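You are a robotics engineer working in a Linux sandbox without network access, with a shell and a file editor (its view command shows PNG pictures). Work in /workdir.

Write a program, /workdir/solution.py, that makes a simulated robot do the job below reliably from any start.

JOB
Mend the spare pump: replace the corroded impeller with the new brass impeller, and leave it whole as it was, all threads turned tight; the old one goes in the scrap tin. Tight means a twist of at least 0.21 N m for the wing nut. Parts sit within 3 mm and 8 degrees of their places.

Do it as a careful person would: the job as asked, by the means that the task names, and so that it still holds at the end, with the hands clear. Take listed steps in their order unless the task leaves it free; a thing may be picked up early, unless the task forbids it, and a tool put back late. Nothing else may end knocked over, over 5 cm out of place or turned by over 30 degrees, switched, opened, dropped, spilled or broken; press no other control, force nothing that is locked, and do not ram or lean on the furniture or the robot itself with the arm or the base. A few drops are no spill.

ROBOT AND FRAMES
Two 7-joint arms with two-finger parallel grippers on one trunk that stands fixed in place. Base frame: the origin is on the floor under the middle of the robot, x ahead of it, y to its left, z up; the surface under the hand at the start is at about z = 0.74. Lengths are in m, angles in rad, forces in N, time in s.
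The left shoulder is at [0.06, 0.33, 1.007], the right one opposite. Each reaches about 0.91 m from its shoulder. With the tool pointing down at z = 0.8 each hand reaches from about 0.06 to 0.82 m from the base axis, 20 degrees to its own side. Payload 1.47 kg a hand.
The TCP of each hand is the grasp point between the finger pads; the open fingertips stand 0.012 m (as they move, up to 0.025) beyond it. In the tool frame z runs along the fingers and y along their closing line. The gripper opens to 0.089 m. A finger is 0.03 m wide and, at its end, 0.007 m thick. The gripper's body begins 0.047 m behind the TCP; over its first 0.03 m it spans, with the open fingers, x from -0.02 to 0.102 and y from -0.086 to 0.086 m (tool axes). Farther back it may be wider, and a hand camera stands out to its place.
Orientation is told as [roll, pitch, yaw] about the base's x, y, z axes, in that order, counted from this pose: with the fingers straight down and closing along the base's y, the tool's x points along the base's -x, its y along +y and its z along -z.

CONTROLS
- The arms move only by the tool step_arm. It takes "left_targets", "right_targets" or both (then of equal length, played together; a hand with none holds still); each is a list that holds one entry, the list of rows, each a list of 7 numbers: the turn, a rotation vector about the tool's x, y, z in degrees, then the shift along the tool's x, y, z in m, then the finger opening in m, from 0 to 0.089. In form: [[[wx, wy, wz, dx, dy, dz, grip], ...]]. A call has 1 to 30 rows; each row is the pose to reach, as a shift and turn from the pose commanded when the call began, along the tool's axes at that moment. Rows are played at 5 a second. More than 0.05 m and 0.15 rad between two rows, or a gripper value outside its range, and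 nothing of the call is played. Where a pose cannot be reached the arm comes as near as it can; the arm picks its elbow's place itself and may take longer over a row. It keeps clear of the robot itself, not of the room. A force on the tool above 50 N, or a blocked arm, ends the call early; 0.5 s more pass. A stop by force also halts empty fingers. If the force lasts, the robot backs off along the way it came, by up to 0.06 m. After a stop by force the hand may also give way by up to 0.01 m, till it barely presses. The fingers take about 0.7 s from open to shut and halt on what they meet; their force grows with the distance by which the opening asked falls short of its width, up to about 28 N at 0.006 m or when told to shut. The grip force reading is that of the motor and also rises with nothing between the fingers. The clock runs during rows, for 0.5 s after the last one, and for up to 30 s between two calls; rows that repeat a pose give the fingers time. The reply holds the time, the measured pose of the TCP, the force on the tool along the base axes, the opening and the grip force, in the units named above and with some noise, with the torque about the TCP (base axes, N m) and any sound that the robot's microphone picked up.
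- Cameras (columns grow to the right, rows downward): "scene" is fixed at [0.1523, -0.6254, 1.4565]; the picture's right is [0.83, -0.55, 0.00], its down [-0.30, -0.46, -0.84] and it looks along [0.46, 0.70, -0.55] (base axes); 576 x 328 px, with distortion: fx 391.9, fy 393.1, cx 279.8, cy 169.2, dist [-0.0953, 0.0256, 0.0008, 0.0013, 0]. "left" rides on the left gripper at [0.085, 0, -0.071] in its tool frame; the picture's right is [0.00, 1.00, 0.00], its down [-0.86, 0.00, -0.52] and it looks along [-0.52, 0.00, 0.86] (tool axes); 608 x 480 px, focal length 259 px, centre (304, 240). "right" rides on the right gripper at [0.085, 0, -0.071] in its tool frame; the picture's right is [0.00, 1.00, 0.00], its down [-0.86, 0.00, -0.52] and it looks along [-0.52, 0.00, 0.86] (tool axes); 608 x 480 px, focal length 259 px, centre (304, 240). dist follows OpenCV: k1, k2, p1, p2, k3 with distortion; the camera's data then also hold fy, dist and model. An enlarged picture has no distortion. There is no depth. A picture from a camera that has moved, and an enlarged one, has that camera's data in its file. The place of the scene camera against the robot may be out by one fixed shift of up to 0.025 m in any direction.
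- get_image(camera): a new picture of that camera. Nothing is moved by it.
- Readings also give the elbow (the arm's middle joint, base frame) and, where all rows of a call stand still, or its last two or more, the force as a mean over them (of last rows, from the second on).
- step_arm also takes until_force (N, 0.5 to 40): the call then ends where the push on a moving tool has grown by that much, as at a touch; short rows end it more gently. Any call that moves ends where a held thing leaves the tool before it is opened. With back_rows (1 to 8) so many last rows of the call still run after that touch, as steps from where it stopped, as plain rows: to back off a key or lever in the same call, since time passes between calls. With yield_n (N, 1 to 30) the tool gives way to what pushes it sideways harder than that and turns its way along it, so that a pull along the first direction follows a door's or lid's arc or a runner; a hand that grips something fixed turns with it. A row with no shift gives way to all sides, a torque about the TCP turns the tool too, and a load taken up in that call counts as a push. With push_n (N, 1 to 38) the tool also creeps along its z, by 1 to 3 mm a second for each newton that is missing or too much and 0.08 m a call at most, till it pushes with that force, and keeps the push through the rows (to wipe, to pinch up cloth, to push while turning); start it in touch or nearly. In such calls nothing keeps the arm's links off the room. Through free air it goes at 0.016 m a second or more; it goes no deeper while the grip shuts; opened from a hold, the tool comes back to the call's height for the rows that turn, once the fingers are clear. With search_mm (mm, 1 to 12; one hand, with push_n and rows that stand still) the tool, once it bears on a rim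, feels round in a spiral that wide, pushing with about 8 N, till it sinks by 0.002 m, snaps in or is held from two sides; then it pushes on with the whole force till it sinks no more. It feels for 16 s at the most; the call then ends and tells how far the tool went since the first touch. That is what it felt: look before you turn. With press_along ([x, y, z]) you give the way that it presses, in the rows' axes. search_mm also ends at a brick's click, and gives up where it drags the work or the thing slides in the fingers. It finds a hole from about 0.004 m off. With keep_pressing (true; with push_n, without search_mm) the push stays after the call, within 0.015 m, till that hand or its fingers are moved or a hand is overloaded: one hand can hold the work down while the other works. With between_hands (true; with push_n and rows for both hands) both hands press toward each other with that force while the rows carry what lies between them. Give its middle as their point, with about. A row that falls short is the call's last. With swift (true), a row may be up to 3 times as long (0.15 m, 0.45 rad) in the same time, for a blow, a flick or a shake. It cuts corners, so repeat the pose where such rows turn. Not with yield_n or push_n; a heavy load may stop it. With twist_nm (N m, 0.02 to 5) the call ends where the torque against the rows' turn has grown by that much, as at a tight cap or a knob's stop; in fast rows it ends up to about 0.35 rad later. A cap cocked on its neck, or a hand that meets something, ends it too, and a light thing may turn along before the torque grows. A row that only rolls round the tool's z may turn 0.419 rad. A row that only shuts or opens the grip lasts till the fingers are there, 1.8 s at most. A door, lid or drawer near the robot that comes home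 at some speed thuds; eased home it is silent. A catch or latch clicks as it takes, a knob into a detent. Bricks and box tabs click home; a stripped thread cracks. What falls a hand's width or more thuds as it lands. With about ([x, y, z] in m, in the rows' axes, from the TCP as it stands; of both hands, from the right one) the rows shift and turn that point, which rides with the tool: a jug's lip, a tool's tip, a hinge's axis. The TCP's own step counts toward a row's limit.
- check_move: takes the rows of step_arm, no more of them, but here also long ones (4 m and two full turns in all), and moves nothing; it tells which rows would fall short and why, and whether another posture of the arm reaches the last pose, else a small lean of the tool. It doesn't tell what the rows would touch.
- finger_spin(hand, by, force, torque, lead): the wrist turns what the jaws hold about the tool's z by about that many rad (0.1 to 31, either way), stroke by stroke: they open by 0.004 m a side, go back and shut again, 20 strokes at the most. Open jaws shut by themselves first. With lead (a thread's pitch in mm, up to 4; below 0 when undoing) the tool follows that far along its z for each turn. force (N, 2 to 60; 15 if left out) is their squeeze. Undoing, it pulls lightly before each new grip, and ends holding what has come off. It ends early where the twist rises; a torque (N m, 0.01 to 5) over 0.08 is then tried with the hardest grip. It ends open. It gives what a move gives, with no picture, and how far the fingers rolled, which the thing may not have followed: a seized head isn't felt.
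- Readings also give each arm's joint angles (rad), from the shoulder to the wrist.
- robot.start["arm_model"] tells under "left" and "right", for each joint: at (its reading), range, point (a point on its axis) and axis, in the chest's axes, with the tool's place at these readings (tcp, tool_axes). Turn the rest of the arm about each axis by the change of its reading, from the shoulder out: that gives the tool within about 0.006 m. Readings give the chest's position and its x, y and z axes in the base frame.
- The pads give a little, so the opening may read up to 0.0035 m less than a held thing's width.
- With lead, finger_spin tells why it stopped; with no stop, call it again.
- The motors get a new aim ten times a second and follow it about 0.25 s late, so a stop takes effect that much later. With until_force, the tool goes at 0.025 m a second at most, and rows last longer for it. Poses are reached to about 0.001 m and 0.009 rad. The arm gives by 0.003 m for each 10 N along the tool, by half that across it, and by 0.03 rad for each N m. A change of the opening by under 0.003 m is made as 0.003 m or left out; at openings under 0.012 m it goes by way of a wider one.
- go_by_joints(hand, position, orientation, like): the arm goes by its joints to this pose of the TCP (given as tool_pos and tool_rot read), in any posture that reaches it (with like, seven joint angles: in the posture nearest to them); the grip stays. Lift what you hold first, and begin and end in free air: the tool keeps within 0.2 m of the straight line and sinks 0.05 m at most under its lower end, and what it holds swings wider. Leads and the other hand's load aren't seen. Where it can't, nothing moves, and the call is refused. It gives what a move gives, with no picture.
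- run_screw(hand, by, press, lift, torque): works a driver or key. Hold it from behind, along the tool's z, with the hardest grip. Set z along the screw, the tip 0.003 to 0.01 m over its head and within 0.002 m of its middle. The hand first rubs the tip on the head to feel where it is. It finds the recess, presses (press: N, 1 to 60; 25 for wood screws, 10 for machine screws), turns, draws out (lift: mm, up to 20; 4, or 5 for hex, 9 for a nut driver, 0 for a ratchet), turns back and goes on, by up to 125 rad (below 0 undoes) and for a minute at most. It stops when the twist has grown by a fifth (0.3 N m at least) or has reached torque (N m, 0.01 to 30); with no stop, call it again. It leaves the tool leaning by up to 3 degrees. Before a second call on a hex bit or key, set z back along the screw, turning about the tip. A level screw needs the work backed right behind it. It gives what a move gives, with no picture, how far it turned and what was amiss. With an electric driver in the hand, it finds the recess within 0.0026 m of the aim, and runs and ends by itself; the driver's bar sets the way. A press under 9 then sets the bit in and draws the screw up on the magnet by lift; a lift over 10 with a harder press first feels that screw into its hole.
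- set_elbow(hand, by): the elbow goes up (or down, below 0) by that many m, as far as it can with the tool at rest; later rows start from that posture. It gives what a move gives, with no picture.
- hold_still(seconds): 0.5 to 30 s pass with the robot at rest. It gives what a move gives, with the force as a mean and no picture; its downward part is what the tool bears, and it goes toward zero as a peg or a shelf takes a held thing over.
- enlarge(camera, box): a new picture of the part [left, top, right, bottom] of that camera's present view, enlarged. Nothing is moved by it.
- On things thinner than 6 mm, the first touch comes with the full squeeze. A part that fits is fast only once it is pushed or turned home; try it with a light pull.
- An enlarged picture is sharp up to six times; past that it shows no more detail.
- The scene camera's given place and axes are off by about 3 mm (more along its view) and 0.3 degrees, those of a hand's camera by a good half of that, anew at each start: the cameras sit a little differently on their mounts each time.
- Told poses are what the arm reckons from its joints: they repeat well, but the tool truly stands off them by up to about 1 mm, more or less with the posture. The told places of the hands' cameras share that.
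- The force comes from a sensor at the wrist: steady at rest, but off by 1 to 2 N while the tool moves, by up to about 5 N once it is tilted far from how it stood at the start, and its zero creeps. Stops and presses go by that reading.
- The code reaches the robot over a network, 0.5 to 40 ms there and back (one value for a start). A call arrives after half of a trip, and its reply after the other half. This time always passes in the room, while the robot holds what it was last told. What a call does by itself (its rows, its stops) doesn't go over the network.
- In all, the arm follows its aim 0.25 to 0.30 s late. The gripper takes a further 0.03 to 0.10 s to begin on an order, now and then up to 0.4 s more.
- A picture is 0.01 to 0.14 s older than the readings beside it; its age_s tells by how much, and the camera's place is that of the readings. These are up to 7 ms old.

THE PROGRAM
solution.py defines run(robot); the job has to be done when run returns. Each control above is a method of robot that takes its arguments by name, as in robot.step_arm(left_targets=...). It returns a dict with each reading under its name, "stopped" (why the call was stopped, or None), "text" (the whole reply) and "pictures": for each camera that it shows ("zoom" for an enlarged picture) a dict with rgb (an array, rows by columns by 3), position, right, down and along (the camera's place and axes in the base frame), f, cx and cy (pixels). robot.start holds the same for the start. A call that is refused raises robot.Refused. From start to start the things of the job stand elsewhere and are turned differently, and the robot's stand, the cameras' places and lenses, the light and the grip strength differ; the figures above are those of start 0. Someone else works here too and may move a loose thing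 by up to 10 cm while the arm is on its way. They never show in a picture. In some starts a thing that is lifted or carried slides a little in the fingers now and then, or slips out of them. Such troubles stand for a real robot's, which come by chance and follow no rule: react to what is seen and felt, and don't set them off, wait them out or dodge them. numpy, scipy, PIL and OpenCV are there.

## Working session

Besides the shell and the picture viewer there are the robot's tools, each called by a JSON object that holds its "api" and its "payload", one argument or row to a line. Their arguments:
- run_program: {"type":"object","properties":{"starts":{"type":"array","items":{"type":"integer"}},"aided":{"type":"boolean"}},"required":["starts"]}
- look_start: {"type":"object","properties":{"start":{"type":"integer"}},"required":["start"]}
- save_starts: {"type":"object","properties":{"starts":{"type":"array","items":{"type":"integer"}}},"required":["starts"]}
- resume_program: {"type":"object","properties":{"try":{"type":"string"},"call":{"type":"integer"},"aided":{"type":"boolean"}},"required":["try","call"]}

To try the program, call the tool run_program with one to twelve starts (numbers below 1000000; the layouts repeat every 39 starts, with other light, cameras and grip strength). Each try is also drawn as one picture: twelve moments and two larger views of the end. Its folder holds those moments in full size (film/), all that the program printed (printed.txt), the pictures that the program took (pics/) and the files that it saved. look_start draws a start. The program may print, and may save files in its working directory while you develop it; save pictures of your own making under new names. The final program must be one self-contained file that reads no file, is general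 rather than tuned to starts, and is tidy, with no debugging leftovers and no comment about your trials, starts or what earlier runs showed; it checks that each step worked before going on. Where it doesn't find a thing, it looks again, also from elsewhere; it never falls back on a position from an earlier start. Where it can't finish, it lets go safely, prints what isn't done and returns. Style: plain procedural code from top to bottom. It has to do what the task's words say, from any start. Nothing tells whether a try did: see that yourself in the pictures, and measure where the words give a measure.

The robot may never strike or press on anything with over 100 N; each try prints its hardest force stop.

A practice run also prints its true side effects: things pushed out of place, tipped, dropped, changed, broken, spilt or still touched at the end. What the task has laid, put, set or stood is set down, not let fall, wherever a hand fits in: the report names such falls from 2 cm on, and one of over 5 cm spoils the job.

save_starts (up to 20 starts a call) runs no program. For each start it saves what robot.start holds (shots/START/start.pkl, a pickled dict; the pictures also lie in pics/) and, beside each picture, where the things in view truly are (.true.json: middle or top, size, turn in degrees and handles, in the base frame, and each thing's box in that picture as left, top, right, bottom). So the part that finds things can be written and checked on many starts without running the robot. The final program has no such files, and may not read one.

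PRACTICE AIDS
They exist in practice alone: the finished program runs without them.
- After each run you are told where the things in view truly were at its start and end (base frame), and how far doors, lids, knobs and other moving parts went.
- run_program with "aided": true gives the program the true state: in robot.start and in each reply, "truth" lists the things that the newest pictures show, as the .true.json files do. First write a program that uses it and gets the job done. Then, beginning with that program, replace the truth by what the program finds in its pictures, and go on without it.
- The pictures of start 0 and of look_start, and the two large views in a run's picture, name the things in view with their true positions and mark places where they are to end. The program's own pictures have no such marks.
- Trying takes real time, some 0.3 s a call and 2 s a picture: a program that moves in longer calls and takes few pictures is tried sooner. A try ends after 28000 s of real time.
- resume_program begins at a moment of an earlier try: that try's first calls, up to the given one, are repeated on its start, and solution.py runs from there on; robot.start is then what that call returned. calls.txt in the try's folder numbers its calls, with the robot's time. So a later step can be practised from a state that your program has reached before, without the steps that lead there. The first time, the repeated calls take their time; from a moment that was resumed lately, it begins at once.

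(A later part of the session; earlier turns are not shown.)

```bash
cd /workdir; sed -n 1,420p solution.py
```

```text
"""Mend the spare pump: swap the corroded impeller for the brass one and close the pump again.

A hand's pose is written as six numbers: the point between the shut fingertips (x, y, z), the
lean of the tool away from the vertical (a rotation vector's x and y) and its unwrapped yaw.
"""
from types import SimpleNamespace

import cv2
import numpy as np
from scipy.spatial.transform import Rotation

# The robot.
HANDS = ("left", "right")
OTHER = {"left": "right", "right": "left"}
UP = np.array([0.0, 0.0, 1.0])
TOOL_DOWN = np.diag([-1.0, 1.0, -1.0])
WIDEST = 0.089                           # the fingers' full opening
TIP = 0.025                              # shut fingertips beyond the TCP
CAMERA = np.array([0.085, 0.0, -0.096])  # a hand's camera from its fingertips, tool axes
WRIST_BACK, WRIST_SIDE = 0.272, 0.076    # the wrist's centre from the fingertips
STRETCH = 0.643                          # longest usable span from shoulder to wrist
ROLL = 2.7                               # usable turn of the wrist either side of its middle
SWING = 2.4                              # usable turn of the shoulder's first joint
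SPLAY = 1.25                             # roll of the upper arm up to which told heights stay true
ROUND = np.radians(np.arange(0, 360, 15))
THIRDS = ROUND[::8]
CRUISE = 0.21                            # fingertips' height over the table when travelling
ALOFT = 0.36                             # and when the arm changes its posture

W = SimpleNamespace()                    # all that the robot knows about itself and the room


class Trouble(Exception):
    """A step did not work."""


class Lost(Exception):
    """A part can't be found or got back."""


# ---------------------------------------------------------------- geometry

def heading(angle):
    return np.array([np.cos(angle), np.sin(angle), 0.0])


def bearing(vector):
    return np.arctan2(vector[1], vector[0])


def wrap(angle, period=2 * np.pi):
    return (angle + period / 2) % period - period / 2


def apart(a, b):
    return float(np.hypot(a[0] - b[0], a[1] - b[1]))


def about_z(angle):
    return Rotation.from_rotvec(angle * UP).as_matrix()


def axes(pose):
    return Rotation.from_rotvec([pose[3], pose[4], 0.0]).as_matrix() @ about_z(pose[5]) @ TOOL_DOWN


def pose_at(point, height, yaw, pitch=0.0):
    """A pose at a height over the table; pitch turns the fingers toward the camera's side."""
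    return np.array([point[0], point[1], W.table + height,
                     -pitch * np.sin(yaw), pitch * np.cos(yaw), yaw])


def raised(pose, by):
    return pose + [0.0, 0.0, by, 0.0, 0.0, 0.0]


def turned(pose, by):
    return pose + [0.0, 0.0, 0.0, 0.0, 0.0, by]


def stretch(hand, pose):
    along = axes(pose)[:, 2]
    span = pose[:3] - WRIST_BACK * along - W.shoulder[hand]
    return np.hypot(span @ along, np.linalg.norm(np.cross(span, along)) - WRIST_SIDE)


def within_reach(hand, pose, limit=STRETCH):
    """The pose, leaned outward by as little as the arm needs to get there."""
    pose = np.array(pose)
    outward = heading(bearing(pose[:3] - W.shoulder[hand]) - np.pi / 2)[:2]
    for _ in range(250):
        if stretch(hand, pose) <= limit:
            break
        pose[3:5] += 0.004 * outward
    return pose


def easy_yaw(hand, point):
    """The yaw at which the wrist, over this point, is in the middle of its range."""
    now = measured(hand)
    roll = W.reply[hand + "_joint angles"][6] * W.roll_sense[hand]
    swing = bearing(point[:2] - W.shoulder[hand][:2]) - bearing(now[:3] - W.shoulder[hand])
    return now[5] - roll + swing


# ---------------------------------------------------------------- readings and moves

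def measured(hand):
    tool = Rotation.from_euler("xyz", W.reply[hand + "_tool_rot"]).as_matrix() @ TOOL_DOWN
    axis = np.cross(-UP, tool[:, 2])
    lean = axis / np.sinc(np.arctan2(np.linalg.norm(axis), -tool[2, 2]) / np.pi)
    yaw = bearing((Rotation.from_rotvec(-lean).as_matrix() @ tool @ TOOL_DOWN)[:, 0])
    near = W.aim[hand][5]
    return np.r_[W.reply[hand + "_tool_pos"] + TIP * tool[:, 2], lean[:2], near + wrap(yaw - near)]


def height(hand):
    return measured(hand)[2] - W.table


def width(hand):
    return W.reply[hand + "_grip_width"]


def push(hand):
    return W.reply[hand + "_force"][2]


def twist(hand):
    return W.reply[hand + "_moment"][2]


def play(hand, poses, grips=None, **options):
    """One step_arm call through these poses. Returns why it stopped early, or None."""
    grips = grips or [W.grip[hand]] * len(poses)
    start = W.aim[hand]
    tool = axes(start)
    rows = []
    for pose, grip in zip(poses, grips):
        goal = axes(pose)
        turn = Rotation.from_matrix(tool.T @ goal).as_rotvec()
        if turn[2] * (pose[5] - start[5]) > np.pi:
            turn *= 1 - 2 * np.pi / np.linalg.norm(turn)
        shift = tool.T @ (pose[:3] - TIP * goal[:, 2] - start[:3] + TIP * tool[:, 2])
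        rows.append([float(v) for v in (*np.degrees(turn), *shift, grip)])
    W.reply = W.robot.step_arm(**{hand + "_targets": [rows]}, **options)
    W.grip[hand] = grips[-1]
    stopped = W.reply["stopped"]
    W.aim[hand] = (start + poses[-1]) / 2 if stopped else np.array(poses[-1])
    if stopped and "on the row's line" in stopped:
        way = poses[-1] - start
        W.aim[hand] = start + way * ((measured(hand) - start)[:3] @ way[:3]) / (way[:3] @ way[:3] + 1e-12)
    elif stopped or "push_n" in options or "out of reach" in W.reply["text"]:
        W.aim[hand] = measured(hand)
    if W.held[hand] and (width(hand) < 0.002 or "left the tool" in (stopped or "")):
        lost, W.held[hand] = W.held[hand].name, None
        W.place[lost] = np.r_[measured(hand)[:2], W.table, W.place[lost][3]]
        W.astray.add(lost)
        raise Trouble(f"the {lost} slipped out of the fingers")
    return stopped


def between(a, b, step):
    """Evenly spaced poses from a (left out) to b."""
    angle = np.linalg.norm(b[3:5] - a[3:5]) + abs(b[5] - a[5])
    length = np.linalg.norm(b[:3] - a[:3]) + TIP * np.linalg.norm(b[3:5] - a[3:5])
    count = int(max(1, np.ceil(length / step), np.ceil(angle / 0.14)))
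    return [a + (b - a) * k / count for k in range(1, count + 1)]


def move(hand, pose, grip=None, rest=0):
    """Go through free air along a straight line; rest is a number of rows to stand still for."""
    poses = between(W.aim[hand], pose, 0.035 if W.held[hand] else 0.048) + [pose] * rest
    if grip is not None:
        W.grip[hand] = grip
    while poses:
        count = min(len(poses), 30)
        while abs(poses[count - 1][5] - W.aim[hand][5]) > 3.0:
            count -= 1
        stopped = play(hand, poses[:count])
        if stopped:
            raise Trouble(f"the {hand} arm was stopped on its way: {stopped}")
        poses = poses[count:]


def settle(hand, pose, tolerance):
    """Correct the last millimetres in free air, by the arm's own reading."""
    for _ in range(3):
        error = measured(hand) - pose
        if np.linalg.norm(error[:3]) < tolerance and np.linalg.norm(error[3:]) < 4 * tolerance + 0.009:
            return
        W.aim[hand] = W.aim[hand] + error * (1.0 if np.linalg.norm(error[:3]) > 0.0015 else 0.5)
        move(hand, pose, rest=2)
    if np.linalg.norm(measured(hand)[:3] - pose[:3]) > 0.005:
        raise Trouble(f"the {hand} arm did not get to its pose")


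def at_least(hand, pose, level):
    """The pose, raised if need be to this height over the table."""
    return within_reach(hand, raised(pose, max(0.0, W.table + level - pose[2])))


def wound_up(hand):
    """Whether the arm has strayed from its plain posture by more than the tool's lean calls for."""
    angles = W.reply[hand + "_joint angles"]
    upright = np.linalg.norm(W.aim[hand][3:5]) < 0.5
    return abs(angles[0]) > SWING or (upright and (angles[5] < 0 or abs(angles[2]) > SPLAY))


def unwind(hand):
    """Bring the arm back into its plain posture by stages, aloft and in easy reach."""
    outward = bearing(W.aim[hand][:3] - W.shoulder[hand])
    for span in (0.5, 0.45, 0.4):
        pose = pose_at(W.shoulder[hand] + span * heading(outward), ALOFT, W.aim[hand][5])
        move(hand, pose)
        angles = np.array(W.reply[hand + "_joint angles"])
        plain = np.array([angles[0] + angles[2], 0.3, 0.0, 1.4, 0.0, 1.7, angles[6]])
        try:
            for like in np.linspace(angles, plain, 4)[1:]:
                unfold(hand, pose, like.tolist())
            return
        except W.robot.Refused:
            continue


def travel(hand, pose, grip=None, exact=False):
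    """Up to the cruising height, across, and down to the pose."""
    start = W.aim[hand]
    if apart(start, pose) > 0.015 or np.linalg.norm(pose[3:] - start[3:]) > 0.1:
        if start[2] < W.table + CRUISE - 0.001:
            move(hand, at_least(hand, start, CRUISE))
        above = at_least(hand, pose, CRUISE)
        move(hand, above, grip=grip)
        if wound_up(hand):
            unwind(hand)
            move(hand, above)
        settle(hand, above, 0.004)
    if exact or grip not in (None, W.grip[hand]) or not np.allclose(pose, W.aim[hand], atol=0.0005):
        move(hand, pose, grip=grip, rest=2 if exact else 1)
        settle(hand, pose, 0.001 if exact else 0.004)


def set_grip(hand, opening):
    play(hand, [W.aim[hand]], [min(opening, WIDEST)])


def feel(hand, goal, force=4.0, step=0.002):
    """Go slowly to a pose. True if something resisted with that force on the way."""
    step = max(step, np.linalg.norm(goal[:3] - W.aim[hand][:3]) / 25)
    return bool(play(hand, between(W.aim[hand], goal, step), until_force=force))


def over(hand, rise):
    """The pose that lies this much over the present one."""
    return within_reach(hand, raised(W.aim[hand], rise))


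def unfold(hand, pose, like):
    """Go to a pose by the joints, into a posture that leaves them room all over the table."""
    tool = axes(pose)
    W.reply = W.robot.go_by_joints(hand=hand, position=(pose[:3] - TIP * tool[:, 2]).tolist(), like=like,
                                   orientation=Rotation.from_matrix(tool @ TOOL_DOWN).as_euler("xyz").tolist())
    W.aim[hand] = pose


def rest_pose(hand):
    point = W.shoulder[hand] + [0.30, 0.05 * np.sign(W.shoulder[hand][1]), 0.0]
    return pose_at(point, 0.32, np.pi)


def retire(hand):
    """Take a hand up and to its own side, out of the other's way."""
    pose = rest_pose(hand)
    if apart(W.aim[hand], pose) > 0.02:
        easy = easy_yaw(hand, pose)
        travel(hand, np.r_[pose[:5], easy + wrap(pose[5] - easy)])


def wake(robot):
    W.robot, W.reply = robot, robot.start
    W.table = 0.74
    W.aim = {hand: np.zeros(6) for hand in HANDS}
    W.aim = {hand: measured(hand) for hand in HANDS}
    W.grip = {hand: WIDEST for hand in HANDS}
    W.held = {hand: None for hand in HANDS}
    W.camera_shift = {hand: np.zeros(3) for hand in HANDS}
    W.place, W.berth, W.seat, W.clutter = {}, {}, {}, np.zeros((0, 3))
    W.free_push = W.free_twist = 0.0
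    W.astray, W.blocked = set(), []
    W.shoulder, W.roll_sense, W.view = {}, {}, {}
    for hand in HANDS:
        picture = robot.start["pictures"][hand]
        W.view[hand] = SimpleNamespace(f=picture["f"], centre=np.array([picture["cx"], picture["cy"]]),
                                       size=np.array(picture["rgb"].shape[1::-1]))
        model = robot.start["arm_model"][hand]
        W.shoulder[hand] = robot.start["chest position"] + np.array(model["point"][0])
        W.roll_sense[hand] = -np.sign(np.dot(model["axis"][6], np.array(model["tool_axes"])[:, 2]))



# ---------------------------------------------------------------- the parts

def arc(radius, z, count, centre=0.0, half=np.pi):
    """Edge points of a level arc about (centre, 0), each as x, y, z and its outward normal."""
    angle = half * (2 * np.arange(count) + 1 - count) / count
    cos, sin = np.cos(angle), np.sin(angle)
    return np.c_[centre + radius * cos, radius * sin, np.full(count, z), cos, sin]


def line(a, b, z, count):
    a, b = np.array(a), np.array(b)
    points = a + (b - a) * (np.arange(count)[:, None] + 0.5) / count
    normal = np.array([b[1] - a[1], a[0] - b[0]]) / np.linalg.norm(b - a)
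    return np.c_[points, np.full(count, z), np.tile(normal, (count, 1))]


def outline(z, *corners):
    """Edge points along a line through these corners, and along its mirror image."""
    sides = [line(a, b, z, int(np.ceil(apart(a, b) / 0.0013))) for a, b in zip(corners, corners[1:])]
    return np.vstack([*sides, *[side * [1, -1, 1, 1, -1] for side in sides]])


def spun(copies, *edges, first=0.0):
    """The edges repeated evenly round the middle."""
    edges = np.vstack(edges)
    turns = [about_z(first + 2 * np.pi * k / copies) for k in range(copies)]
    return np.vstack([np.c_[edges[:, :3] @ turn.T, edges[:, 3:] @ turn[:2, :2].T] for turn in turns])


def slanted(edges, angle):
    """The level edges, tipped down toward +x by this angle."""
    x, y, z, nx, ny = edges.T
    normals = np.c_[nx, ny * np.cos(angle)]
    return np.c_[x * np.cos(angle), y, z - x * np.sin(angle), normals / np.linalg.norm(normals, axis=1)[:, None]]


NUT_EDGES = np.vstack([
    arc(0.0033, 0.010, 12), spun(2, arc(0.0074, 0.009, 12, half=1.1), first=np.pi / 2),
    spun(2, line((0.0085, 0.002), (0.0155, 0.002), 0.016, 6), line((0.0085, -0.002), (0.0155, -0.002), 0.016, 6),
         line((0.0155, -0.0015), (0.0155, 0.0015), 0.016, 3))])
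CAP_EDGES = arc(0.009, 0.0155, 40)
IMPELLER_EDGES = np.vstack([
    arc(0.034, 0.003, 48), arc(0.011, 0.028, 24), spun(6, line((0.006, 0.0), (0.003, 0.0052), 0.028, 5))])
COVER_EDGES = np.vstack([
    arc(0.021, 0.040, 24), arc(0.0145, 0.040, 18), spun(3, arc(0.050, 0.008, 12, half=0.7), first=np.pi / 3),
    spun(3, arc(0.012, 0.008, 12, 0.062, 1.6), line((0.052, 0.012), (0.062, 0.012), 0.008, 4),
         line((0.052, -0.012), (0.062, -0.012), 0.008, 4))])
TIN_EDGES = spun(4, line((0.065, -0.05), (0.065, 0.05), 0.035, 20))
PUMP_EDGES = np.vstack([
    arc(0.056, 0.134, 48), arc(0.060, 0.090, 48), spun(3, arc(0.012, 0.146, 16, 0.062)),
    outline(0.119, (-0.056, 0.011), (-0.092, 0.011)), line((-0.092, 0.0), (-0.056, 0.0), 0.128, 12),
    outline(0.085, (-0.05, 0.024), (-0.075, 0.024), (-0.075, 0.0)),
    outline(0.008, (0.08, 0.0), (0.08, 0.085), (-0.08, 0.085), (-0.08, 0.0)),
    spun(4, arc(0.007, 0.013, 12, 0.096), first=np.pi / 4)])

# Ways to hold a part: the hand's pitch, and how far the part is from the middle of the pads.
# Only the first is fit for putting a part in; the others serve to get it out of a tight spot.
HOLDS = [(pitch, offset) for pitch in (0.0, 0.12, -0.12, 0.24, -0.24, 0.36, -0.36, 0.48, 0.6)
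         for offset in (0.0, -0.008, 0.008)]
SQUARE, BY_THE_HEAD = HOLDS[:2]
MOST_PITCH = 1.05


def lie(edges, period, radius, span, tip=0.0, hold=BY_THE_HEAD):
    """A way in which a fallen part can lie, with its x toward its foot and this span along its y.

    Taken in this hold and put down with the pitch tip, the part comes nearer to standing.
    """
    return SimpleNamespace(edges=edges, period=period, radius=radius, span=span, tip=tip, hold=hold)


NUT_ON_SIDE = lie(outline(
    0.0075, (0.0095, 0.0), (0.0095, 0.0072), (0.0065, 0.0072), (0.0047, 0.0112), (-0.006, 0.0147), (-0.0085, 0.0137),
    (-0.0095, 0.011), (-0.0083, 0.0084), (-0.0007, 0.006), (-0.0007, 0.0)), 2 * np.pi, 0.016, 0.034, MOST_PITCH)
NUT_ON_WINGS = lie(outline(
    0.007, (0.012, 0.0), (0.0113, 0.004), (0.0085, 0.0072), (0.0035, 0.0073), (0.002, 0.0115), (-0.0063, 0.0152),
    (-0.0086, 0.0137), (-0.009, 0.011), (-0.0075, 0.0084), (-0.0015, 0.006), (-0.003, 0.0)),
    2 * np.pi, 0.016, 0.034, 0.56)
CAP_ON_SIDE = lie(np.vstack([
    outline(0.009, (0.008, 0.0), (0.008, 0.009), (-0.008, 0.009), (-0.008, 0.0)),
    outline(0.016, (-0.0036, 0.0), (-0.0036, 0.007)), outline(0.016, (-0.0048, 0.0), (-0.0048, 0.007))]),
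    2 * np.pi, 0.012, 0.022, MOST_PITCH)
CAP_ASLANT = lie(outline(
    0.009, (0.0114, 0.0), (0.0108, 0.0045), (0.0092, 0.0078), (0.0069, 0.009), (-0.0069, 0.009),
    (-0.0092, 0.0078), (-0.0108, 0.0045), (-0.0114, 0.0)), 2 * np.pi, 0.012, 0.022)
CAP_ON_HEAD = lie(np.vstack([CAP_EDGES, arc(0.0033, 0.016, 16)]), 0.0, 0.009, 0.022, MOST_PITCH)
IMPELLER_ON_HUB, IMPELLER_ON_VANE, IMPELLER_ON_RIM = (
    lie(slanted(np.vstack([arc(0.034, 0.028, 48), arc(0.0056, 0.028, 20)]), angle), period, 0.034, 0.074,
        MOST_PITCH, (-0.45, 0.008)) for angle, period in ((0.0, 0.0), (0.66, 2 * np.pi), (0.78, 2 * np.pi)))
COVER_ASLANT = lie(np.vstack([arc(0.021, 0.04, 28), arc(0.0145, 0.04, 20)]), 0.0, 0.021, 0.05)

# For each part: its edges, the turn after which it looks the same, its colour, its radius and
# height, how high over its foot the fingertips take it, how wide it is there, how wide it may be
# once it has fallen, and how it may then lie.
NUT = SimpleNamespace(edges=NUT_EDGES, period=np.pi, colour="steel", radius=0.016, tall=0.019,
                      grip=0.013, width=0.004, span=0.034, lies=(NUT_ON_SIDE, NUT_ON_WINGS))
CAP = SimpleNamespace(edges=CAP_EDGES, period=0.0, colour="dark", radius=0.009, tall=0.016,
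                      grip=0.003, width=0.018, span=0.022, lies=(CAP_ON_SIDE, CAP_ASLANT, CAP_ON_HEAD))
BRASS = SimpleNamespace(edges=IMPELLER_EDGES, period=np.pi / 3, colour="brass", radius=0.034, tall=0.028,
                        grip=0.012, width=0.022, span=0.03, lies=(IMPELLER_ON_HUB, IMPELLER_ON_VANE, IMPELLER_ON_RIM))
CORRODED = SimpleNamespace(**{**vars(BRASS), "colour": "green"})
COVER = SimpleNamespace(edges=COVER_EDGES, period=2 * np.pi / 3, colour="blue", radius=0.074, tall=0.040,
                        grip=0.019, width=0.042, span=0.05, lies=(COVER_ASLANT,))
TIN = SimpleNamespace(edges=TIN_EDGES, period=np.pi / 2, colour="red", radius=0.085, tall=0.035, lies=())
PUMP = SimpleNamespace(edges=PUMP_EDGES, period=0.0, radius=0.12)
NUTS = ("first wing nut", "second wing nut", "third wing nut")
PARTS = {**dict.fromkeys(NUTS, NUT), "shaft cap": CAP, "brass impeller": BRASS, "corroded impeller": CORRODED,
         "cover": COVER, "scrap tin": TIN, "pump": PUMP}

# Heights of the parts' feet over the table when they are in place, and of the studs' tips.
IMPELLER_SEAT, COVER_SEAT, NUT_SEAT, CAP_SEAT, TIN_FLOOR = 0.112, 0.126, 0.134, 0.140, 0.004
PUMP_TOP, STUD_TIP, STUD_CIRCLE, PITCH = 0.13, 0.146, 0.062, 0.001
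TIGHT = 0.21                             # N m
LEEWAY = 0.003                           # how far off its seat a part may be
SLACK = 0.014                            # how much wider than a part the fingers open
WING_ROOM = 0.04                         # the opening that clears a wing nut's wings

# The part of the table that the arms can work on, as a grid.
CELL = 0.002
GRID = np.dstack(np.meshgrid(np.arange(0.22, 0.96, CELL), np.arange(-0.54, 0.8, CELL), [0.0]))
```

```bash
cd /workdir; sed -n 420,850p solution.py
```

```text
GRID = np.dstack(np.meshgrid(np.arange(0.22, 0.96, CELL), np.arange(-0.54, 0.8, CELL), [0.0]))
MIDDLE = np.array([0.45, 0.0])           # where both hands reach with ease
BESIDE = np.array([-0.17, 0.14])         # from the pump to where its parts wait
VIEWS = [(x, y) for x in (0.36, 0.58, 0.8) for y in (-0.35, -0.1, 0.15, 0.4, 0.63)]


# ---------------------------------------------------------------- seeing

def project(picture, points):
    """The column and the row at which points show."""
    offset = points - picture["position"]
    depth = np.maximum(offset @ picture["along"], 0.01)
    return (picture["cx"] + picture["f"] * (offset @ picture["right"]) / depth,
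            picture["cy"] + picture["f"] * (offset @ picture["down"]) / depth)


def sample(picture, image, points):
    """The image's values at a grid of points; not a number outside the picture."""
    columns, rows = project(picture, points)
    return cv2.remap(image, np.float32(columns - 0.5), np.float32(rows - 0.5), cv2.INTER_LINEAR,
                     borderMode=cv2.BORDER_CONSTANT, borderValue=(np.nan,) * 3)


def edge_scores(picture, image, edges, places, gap):
    """For each place (x, y, z, yaw), how well the picture has edges where the shape has them."""
    cos, sin = np.cos(places[:, 3:]), np.sin(places[:, 3:])
    x, y, z, nx, ny = edges.T
    points = places[:, None, :3] + np.dstack([cos * x - sin * y, sin * x + cos * y, 0 * cos + z])
    across = gap * np.dstack([cos * nx - sin * ny, sin * nx + cos * ny, 0 * cos * z])
    steps = []
    for way in (across, across[..., [1, 0, 2]] * [1, -1, 0]):
        step = sample(picture, image, points + way) - sample(picture, image, points - way)
        step = np.sqrt(np.sum(step * step, axis=-1))
        steps.append(step / (step + 0.25))
    seen = np.maximum(np.isfinite(steps[0] - steps[1]).sum(axis=1), 0.7 * len(edges))
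    return np.nansum(steps[0] - steps[1], axis=1) / seen


def fit(picture, part, guess, spread, rise=0.0):
    """The place near the guess at which a part's shape best fits the picture, and how well it does."""
    image = np.log(np.float32(picture["rgb"]) + 20)
    scale = picture["f"] / ((guess[:3] - picture["position"]) @ picture["along"])
    best, step = np.array(guess, float), min(0.003, part.radius / 8)
    ranges = np.array([spread, spread, rise, part.period / 2])
    while step > 0.0001:
        gap = max(step, 0.0005, 1.2 / scale)
        blurred = cv2.GaussianBlur(image, (0, 0), 0.55 * gap * scale)
        steps = np.array([step, step, 1.5 * step, step / part.radius])
        for reach in (ranges, [0.0, 0.0, 0.0, part.period / 2]):
            offsets = np.meshgrid(*[s * np.arange(-n, n + 1) for s, n in zip(steps, np.ceil(reach / steps))])
            places = best + np.stack(offsets, axis=-1).reshape(-1, 4)
            scores = np.concatenate([edge_scores(picture, blurred, part.edges, chunk, gap)
                                     for chunk in np.array_split(places, len(places) // 2000 + 1)])
            best = places[np.argmax(scores)]
        ranges = np.where(ranges > 0, 1.49 * steps, 0.0)
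        step /= 2
    best[3] = guess[3] + wrap(best[3] - guess[3], part.period or 1.0)
    return SimpleNamespace(place=best, score=scores.max(), shape=part)


def look(hand, point=None, radius=0.0):
    """A picture from a hand's camera; with a point, enlarged round it (None if it is out of view)."""
    if point is None:
        picture = W.robot.get_image(camera=hand)["pictures"][hand]
    else:
        view = W.view[hand]
        pose = measured(hand)
        offset = axes(pose).T @ (point[:3] - pose[:3]) - CAMERA
        depth = offset @ [-0.52, 0.0, 0.854]
        centre = view.centre + view.f * np.array([offset[1], offset @ [-0.854, 0.0, -0.52]]) / max(depth, 0.01)
        if np.any(centre < 10) or np.any(centre > view.size - 10):
            return None
        half = view.size * np.clip(1.2 * radius * view.f / depth / view.size[1], 1 / 12, 1 / 2)
        centre = np.clip(centre, half, view.size - half)
        box = [int(v) for v in (*(centre - half), *(centre + half))]
        picture = W.robot.enlarge(camera=hand, box=box)["pictures"]["zoom"]
    return {**picture, "position": picture["position"] + axes(measured(hand)) @ W.camera_shift[hand]}


def colour_mask(picture, colour):
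    """Where the picture has a colour, judged against the table's wood."""
    red, green, blue = np.log(np.float32(cv2.GaussianBlur(picture["rgb"], (0, 0), 0.7)) + 10).transpose(2, 0, 1)
    tones = np.dstack([red - green, green - blue, green])
    wood = (tones[..., 1] > 0.15) & (np.abs(tones[..., 0]) < 0.3) & (green > 4.2)
    warm, yellow, light = (tones - np.median(tones[wood], axis=0)).transpose(2, 0, 1)
    grey = (np.abs(warm + 0.07) < 0.2) & (yellow < -0.22) & (yellow > -0.75)
    return np.float32({
        "wood": (np.abs(warm - 0.02) < 0.14) & (np.abs(yellow) < 0.22) & (light > -0.65),
        "brass": (warm + yellow > 0.27) & (yellow > 0.08),
        "red": (warm > 0.33) & (yellow < -0.15),
        "blue": (warm < -0.3) & (yellow < -0.7),
        "green": (warm < -0.22) & (yellow > -0.6),
        "dark": grey & (light < -0.7),
        "steel": grey & (light > -0.9),
        "white": grey & (light > -0.45),
    }[colour])


def table_map(picture, colour, height):
    """A colour's mask as it lies on a level plane over the table; 0 where it isn't in view."""
    mask = colour_mask(picture, colour)
    return np.nan_to_num(sample(picture, mask, GRID + (W.table + height) * UP))


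def distances(point):
    """How far each place of the grid lies from a point, on the level."""
    return np.linalg.norm(GRID[..., :2] - point[:2], axis=-1)


def disc_mean(image, radius):
    size = 2 * int(radius / CELL) + 1
    disc = np.float32(cv2.getStructuringElement(cv2.MORPH_ELLIPSE, (size, size)))
    return cv2.filter2D(image, -1, disc / disc.sum())


def patches(picture, part, foot):
    """Places where a patch of the part's colour and size shows, the clearest first."""
    mask = table_map(picture, part.colour, foot + part.tall / 3)
    clearness = 1.3 * disc_mean(mask, 0.8 * part.radius) - 1.8 * disc_mean(mask, 1.7 * part.radius)
    clearness[distances(picture["position"]) > 0.17 + 14 * part.radius] = 0
    places = []
    while len(places) < 30 and clearness.max() > 0.08:
        peak = point = GRID[np.unravel_index(np.argmax(clearness), clearness.shape)]
        for _ in range(2):
            near = distances(point) < 1.1 * part.radius
            point = np.average(GRID[near], axis=0, weights=mask[near] + 1e-6)
        places.append(np.array([point[0], point[1], W.table + foot, 0.0]))
        clearness[distances(peak) < 0.01 + part.radius] = 0
    return places


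def note_clutter(picture):
    """Take large pale things, such as the leaflet, for obstacles that rise steeply from their edges."""
    pale = np.uint8(disc_mean(table_map(picture, "white", 0.0), 0.002) > 0.7)
    filled = np.zeros_like(pale)
    for contour in cv2.findContours(pale, cv2.RETR_EXTERNAL, cv2.CHAIN_APPROX_SIMPLE)[0]:
        if cv2.contourArea(contour) * CELL ** 2 > 0.002:
            cv2.fillConvexPoly(filled, cv2.convexHull(contour), 1)
    depth = CELL * cv2.distanceTransform(filled, cv2.DIST_L2, 3)[::7, ::7]
    tops = GRID[::7, ::7] + (W.table + np.minimum(3.5 * depth, 0.28))[..., None] * UP
    W.clutter = tops[(depth > 0) & (depth < 0.12)]


# ---------------------------------------------------------------- keeping clear

def on_pump(place):
    return place[2] > W.table + 0.09


def obstacles(name=None, at=None):
    """The top points of all known things, but for a named part and what it covers at this place."""
    tops = np.vstack([W.clutter, [[9.0, 9.0, 0.0]],
                      *[place[:3] + PARTS[other].edges[::2, :3] @ about_z(place[3]).T
                        for other, place in W.place.items() if other != name and not holder(other)]])
    if name is None:
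        return tops
    beside = np.linalg.norm(tops[:, :2] - at[:2], axis=1) > PARTS[name].radius
    return tops[beside | (tops[:, 2] > at[2] + PARTS[name].tall)]


def clearance(pose, opening, tops):
    """The gap between the hand, taken as a few boxes, and the nearest of these points."""
    jaw = opening / 2
    middle, half_x, half_y, back = np.array([
        [0.0, 0.016, jaw + 0.008, 0.0], [0.0, 0.016, jaw + 0.015, 0.007], [0.0, 0.015, jaw + 0.035, 0.042],
        [0.0, 0.015, jaw + 0.052, 0.056], [0.0, 0.027, 0.055, 0.068], [0.0, 0.038, 0.055, 0.125],
        [0.055, 0.057, 0.018, 0.087], [-0.03, 0.033, 0.015, 0.107]]).T
    x, y, z = ((tops - pose[:3]) @ axes(pose)).T[..., None]
    gaps = np.array([abs(x - middle) - half_x, abs(y) - half_y, z + back])
    return np.min(np.linalg.norm(np.maximum(gaps, 0), axis=0) + np.minimum(gaps.max(axis=0), 0))


def best_pose(hand, poses, opening, tops):
    """The clearest and easiest of these poses, and by how much even that one falls short."""
    easy = easy_yaw(hand, poses[0])
    rated = []
    for pose in poses:
        pose[5] = easy + wrap(pose[5] - easy)
        room = clearance(pose, opening, tops)
        fault = (max(0, 0.002 - room) + max(0, stretch(hand, pose) - STRETCH)
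                 + 0.1 * max(0, abs(pose[5] - easy) - ROLL)
                 + 0.01 * any(apart(pose, other) < 0.005 and np.allclose(axes(pose), axes(other), atol=0.2)
                              for other in W.blocked))
        effort = 0.05 * np.linalg.norm(pose[3:5]) + 0.002 * abs(pose[5] - W.aim[hand][5]) + 0.001 * abs(pose[5] - easy)
        rated.append((100 * fault + effort - min(room, 0.025), fault, pose))
    _, fault, pose = min(rated, key=lambda entry: entry[0])
    return pose, fault


def holding_poses(point, level, hold, yaws):
    pitch, offset = hold
    return [pose_at(point[:3] + offset * heading(yaw), level + 0.015 * abs(np.sin(pitch)), yaw, pitch) for yaw in yaws]


def grip_pose(hand, name, place, hold, yaws=None):
    """The best pose in which to hold a part that stands at this place, and its fault."""
    part = PARTS[name]
    if yaws is None:
        lined_up = part is NUT or (part.edges is IMPELLER_EDGES and hold == SQUARE)
        yaws = place[3] + np.arange(0.0, 6.0, part.period) if lined_up else W.aim[hand][5] + ROUND
    poses = holding_poses(place, place[2] - W.table + part.grip, hold, yaws)
    return best_pose(hand, poses, part.width + SLACK, obstacles(name, place))


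def laying_pose(hand, place):
    """The best pose in which to stand the held part at this place, and its fault."""
    held, yaws = W.held[hand], W.aim[hand][5] + ROUND
    if held.hold[0] == MOST_PITCH:
        yaws = bearing(W.shoulder[hand] - place[:3]) + np.linspace(-0.75, 0.75, 7)
    return grip_pose(hand, held.name, place, held.hold, yaws)


# ---------------------------------------------------------------- finding things

def hover(hand, point, level=CRUISE, yaws=None, back=0.0):
    """Bring a hand's camera straight over a point, or back from there by a little."""
    retire(OTHER[hand])
    poses = []
    for yaw in W.aim[hand][5] + ROUND if yaws is None else yaws:
        for pitch in (0.0, 0.1, 0.2, 0.35):
            pose = pose_at(point, level, yaw, pitch)
            pose[:2] -= (axes(pose) @ (CAMERA - [back, 0.0, 0.0]))[:2]
            poses.append(pose)
    pose, _ = best_pose(hand, poses, 0.04, obstacles())
    travel(hand, within_reach(hand, pose), grip=0.0)


def sight(hand, name, guess, spread=0.012, rise=0.0, least=0.27, fallen=False):
    """The part's best fit near the guess in an enlarged picture, upright or also fallen; or None."""
    part = PARTS[name]
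    picture = look(hand, guess[:3] + part.tall / 2 * UP, part.radius + spread)
    if picture is None:
        return None
    fits = [fit(picture, shape, guess, spread, rise) for shape in (part, *(part.lies if fallen else ()))]
    seen = max(fits, key=lambda seen: seen.score * np.sqrt(len(seen.shape.edges)))
    return seen if seen.score > least else None


def could_be_at(name, place):
    """Whether a part could be at this place, for all that is known of the other things."""
    if "pump" not in W.place:
        return True
    if any(apart(place, there) < 0.011 and (PARTS[other] is PARTS[name] or not on_pump(there))
           for other, there in W.place.items() if other not in (name, "pump", "scrap tin") and not holder(other)):
        return False
    if on_pump(place):
        return apart(place, W.place["pump"]) < 0.09 and (name != "cover" or place[2] > W.table + COVER_SEAT - 0.005)
    tops = obstacles(name, place)
    beneath = (np.linalg.norm(tops[:, :2] - place[:2], axis=1) < 0.008) & (tops[:, 2] > W.table + 0.03)
    return apart(place, W.place["pump"]) > 0.06 and not beneath.any()


def spot(hand, name, picture, foot, rise=0.0, least=0.27):
    """What looks like the part in this picture, with its foot at about this height; the best first."""
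    part = PARTS[name]
    yaw = W.place[name][3] if name in W.place else 0.0
    guesses = [np.r_[guess[:3], yaw] for guess in patches(picture, part, foot) if could_be_at(name, guess)]
    sightings = [sight(hand, name, guess, 0.008 + 0.3 * part.radius, rise, least, fallen=True) for guess in guesses[:6]]
    return sorted((seen for seen in sightings if seen and could_be_at(name, seen.place)), key=lambda seen: -seen.score)


def nearer_hand(point):
    return "left" if point[1] > -0.06 else "right"


def search(name, levels=((0.0, 0.0), (PUMP_TOP, 0.014))):
    """Look for a part all over the table, nearest its last place first; make sure from straight above."""
    last = W.place.get(name, MIDDLE)
    for view in 2 * [last, *sorted(VIEWS, key=lambda view: apart(view, last))]:
        hand = nearer_hand(view)
        hover(hand, view, 0.3, back=0.08)
        picture = look(hand)
        sightings = [(seen, rise) for foot, rise in levels for seen in spot(hand, name, picture, foot, rise, 0.2)]
        for seen, rise in sorted(sightings, key=lambda entry: -entry[0].score):
            hand = nearer_hand(seen.place)
            hover(hand, seen.place, back=0.35 * PARTS[name].radius)
            seen = sight(hand, name, seen.place, 0.012, rise, 0.38 if PARTS[name] is CAP else 0.25, fallen=True)
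            if seen and could_be_at(name, seen.place):
                return seen
    raise Lost(f"the {name} is nowhere to be seen")


def find(hand, name):
    """Measure a standing part's place from straight above; look round for it if it has gone."""
    part, last = PARTS[name], W.place[name]
    hover(hand, last, back=0.35 * part.radius)
    seen = sight(hand, name, last, fallen=not on_pump(last)) or search(name)
    W.place[name] = seen.place
    if seen.shape is not part or abs(seen.place[2] - last[2]) > 0.005:
        W.astray.add(name)
        raise Trouble(f"the {name} does not stand as it should")
    return seen.place


def choose_berth(name, wish, room=0.0):
    """Keep a bare piece of table near the wish, in easy reach and with room for the fingers, for a part."""
    radius, pump = max(PARTS[name].radius, room), W.place["pump"]
    free = (distances(W.shoulder["left"]) < 0.64) & (distances(pump) > 0.2)
    free &= (GRID[..., 0] > 0.33) & (GRID[..., 0] < pump[0] - 0.05)
    for other, place in [*W.place.items(), *W.berth.items()]:
        if other not in (name, "pump") and not on_pump(place):
            free &= distances(place) > radius + PARTS[other].radius + 0.035
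    for view in (wish, *sorted(VIEWS[1:5], key=lambda view: apart(view, wish))):
        hover("left", view, 0.3, back=0.09)
        bare = np.uint8(disc_mean(table_map(look("left"), "wood", 0.0), 0.004) > 0.55)
        good = free & (CELL * cv2.distanceTransform(bare, cv2.DIST_L2, 5) > radius + 0.03)
        for point in GRID[good][np.argsort(distances(wish)[good])[::40]] + W.table * UP:
            if not holder(name) or laying_pose(holder(name), point)[1] == 0:
                W.berth[name] = point
                return
    raise Trouble(f"there is no room for the {name}")


def probe(hand, point, expected, yaw=None):
    """The height over the table at which the shut fingertips meet something at this point."""
    pose = pose_at(point, expected + 0.025, W.aim[hand][5] if yaw is None else yaw)
    travel(hand, within_reach(hand, pose), grip=0.0)
    touched = feel(hand, raised(W.aim[hand], -0.04), 3.5)
    found = height(hand) if touched else -1.0
    move(hand, over(hand, 0.02))
    return found


# ---------------------------------------------------------------- handling

def holder(name):
    return next((hand for hand in HANDS if W.held[hand] and W.held[hand].name == name), None)


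def grasp(hand, name, pose):
    """Go down round a part and shut the fingers on it."""
    part, place = PARTS[name], W.place[name]
    above = within_reach(hand, raised(pose, part.tall - part.grip + 0.01))
    travel(hand, above, grip=part.width + SLACK, exact=True)
    seen = sight(hand, name, place, 0.008, least=0.18)
    if seen is None or apart(seen.place, place) > 0.006:
        raise Trouble(f"the {name} is no longer where it was seen")
    if feel(hand, pose, step=0.003):
        W.blocked.append(pose)
    else:
        set_grip(hand, 0.0)
        if -0.004 < width(hand) - part.width < 0.003:
            W.blocked.clear()
            return
        if part is NUT and not on_pump(place) and width(hand) > 0.012:
            W.held[hand] = SimpleNamespace(name=name, hold=(MOST_PITCH, 0.0), turn=0.0)
            W.astray.add(name)
            raise Trouble(f"the {name} stands on its head")
        set_grip(hand, max(part.width, width(hand)) + SLACK)
    move(hand, above)
    raise Trouble(f"the fingers missed the {name}")


def lift(hand, name, hold, force):
    """Take the gripped part up. False if it is held fast."""
    place, pose = W.place[name], W.aim[hand]
    W.held[hand] = SimpleNamespace(name=name, hold=hold, turn=place[3] - pose[5], rise=PARTS[name].grip)
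    if feel(hand, over(hand, 0.045 if on_pump(place) else 0.015), force, 0.003):
        W.held[hand] = None
        return False
    return True


def take(hand, name, hold):
    """Grip a part where it was just seen and lift it."""
    pose, fault = grip_pose(hand, name, W.place[name], hold)
    if fault > 0:
        raise Trouble(f"the {hand} hand can't get at the {name}")
    grasp(hand, name, pose)
    if not lift(hand, name, hold, 25.0):
        raise Trouble(f"the {name} is stuck")


def release(hand, name):
    """Open the fingers and take them up clear of the part."""
    part = PARTS[name]
    W.held[hand] = None
    set_grip(hand, max(part.span if name in W.astray else part.width, width(hand)) + SLACK)
    move(hand, over(hand, part.tall - part.grip + 0.015))


def set_down(hand, place):
    """Stand the held part at this place."""
    held = W.held[hand]
    pose, fault = laying_pose(hand, place)
    if fault > 0:
        raise Trouble(f"the {hand} hand can't get the {held.name} to its place")
    retire(OTHER[hand])
    travel(hand, raised(pose, 0.03))
    if not feel(hand, raised(pose, -0.02)) or measured(hand)[2] > pose[2] + 0.018:
        raise Trouble(f"the {held.name} found no footing")
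    W.place[held.name] = np.r_[place[:3], pose[5] + held.turn]
    release(hand, held.name)


def park(hand):
    """Stand the held part on its berth, or on a new one if that no longer serves."""
    name = W.held[hand].name
    try:
        set_down(hand, W.berth[name])
    except Trouble:
        if not W.held[hand]:
            raise
        choose_berth(name, MIDDLE)
        set_down(hand, W.berth[name])


def carrier(name, *places):
    """The hand, and its way of holding a part, that serves best at all of these places."""
    for hold in HOLDS:
        for hand in HANDS:
            if all(grip_pose(hand, name, place, hold)[1] == 0 for place in places):
                return hand, hold
    W.blocked.clear()
    raise Trouble(f"no hand can get at the {name}")


def fetch(name):
    """Have a part in the left hand, upright; where that can't be done at once, by way of its berth."""
    hand = holder(name)
    if hand and (hand == "right" or W.held[hand].hold != SQUARE):
        park(hand)
    if not holder(name):
        hand, hold = carrier(name, find("left", name))
        if hand == "right":
            find(hand, name)
        take(hand, name, hold)
        fetch(name)


# ---------------------------------------------------------------- fallen parts
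```

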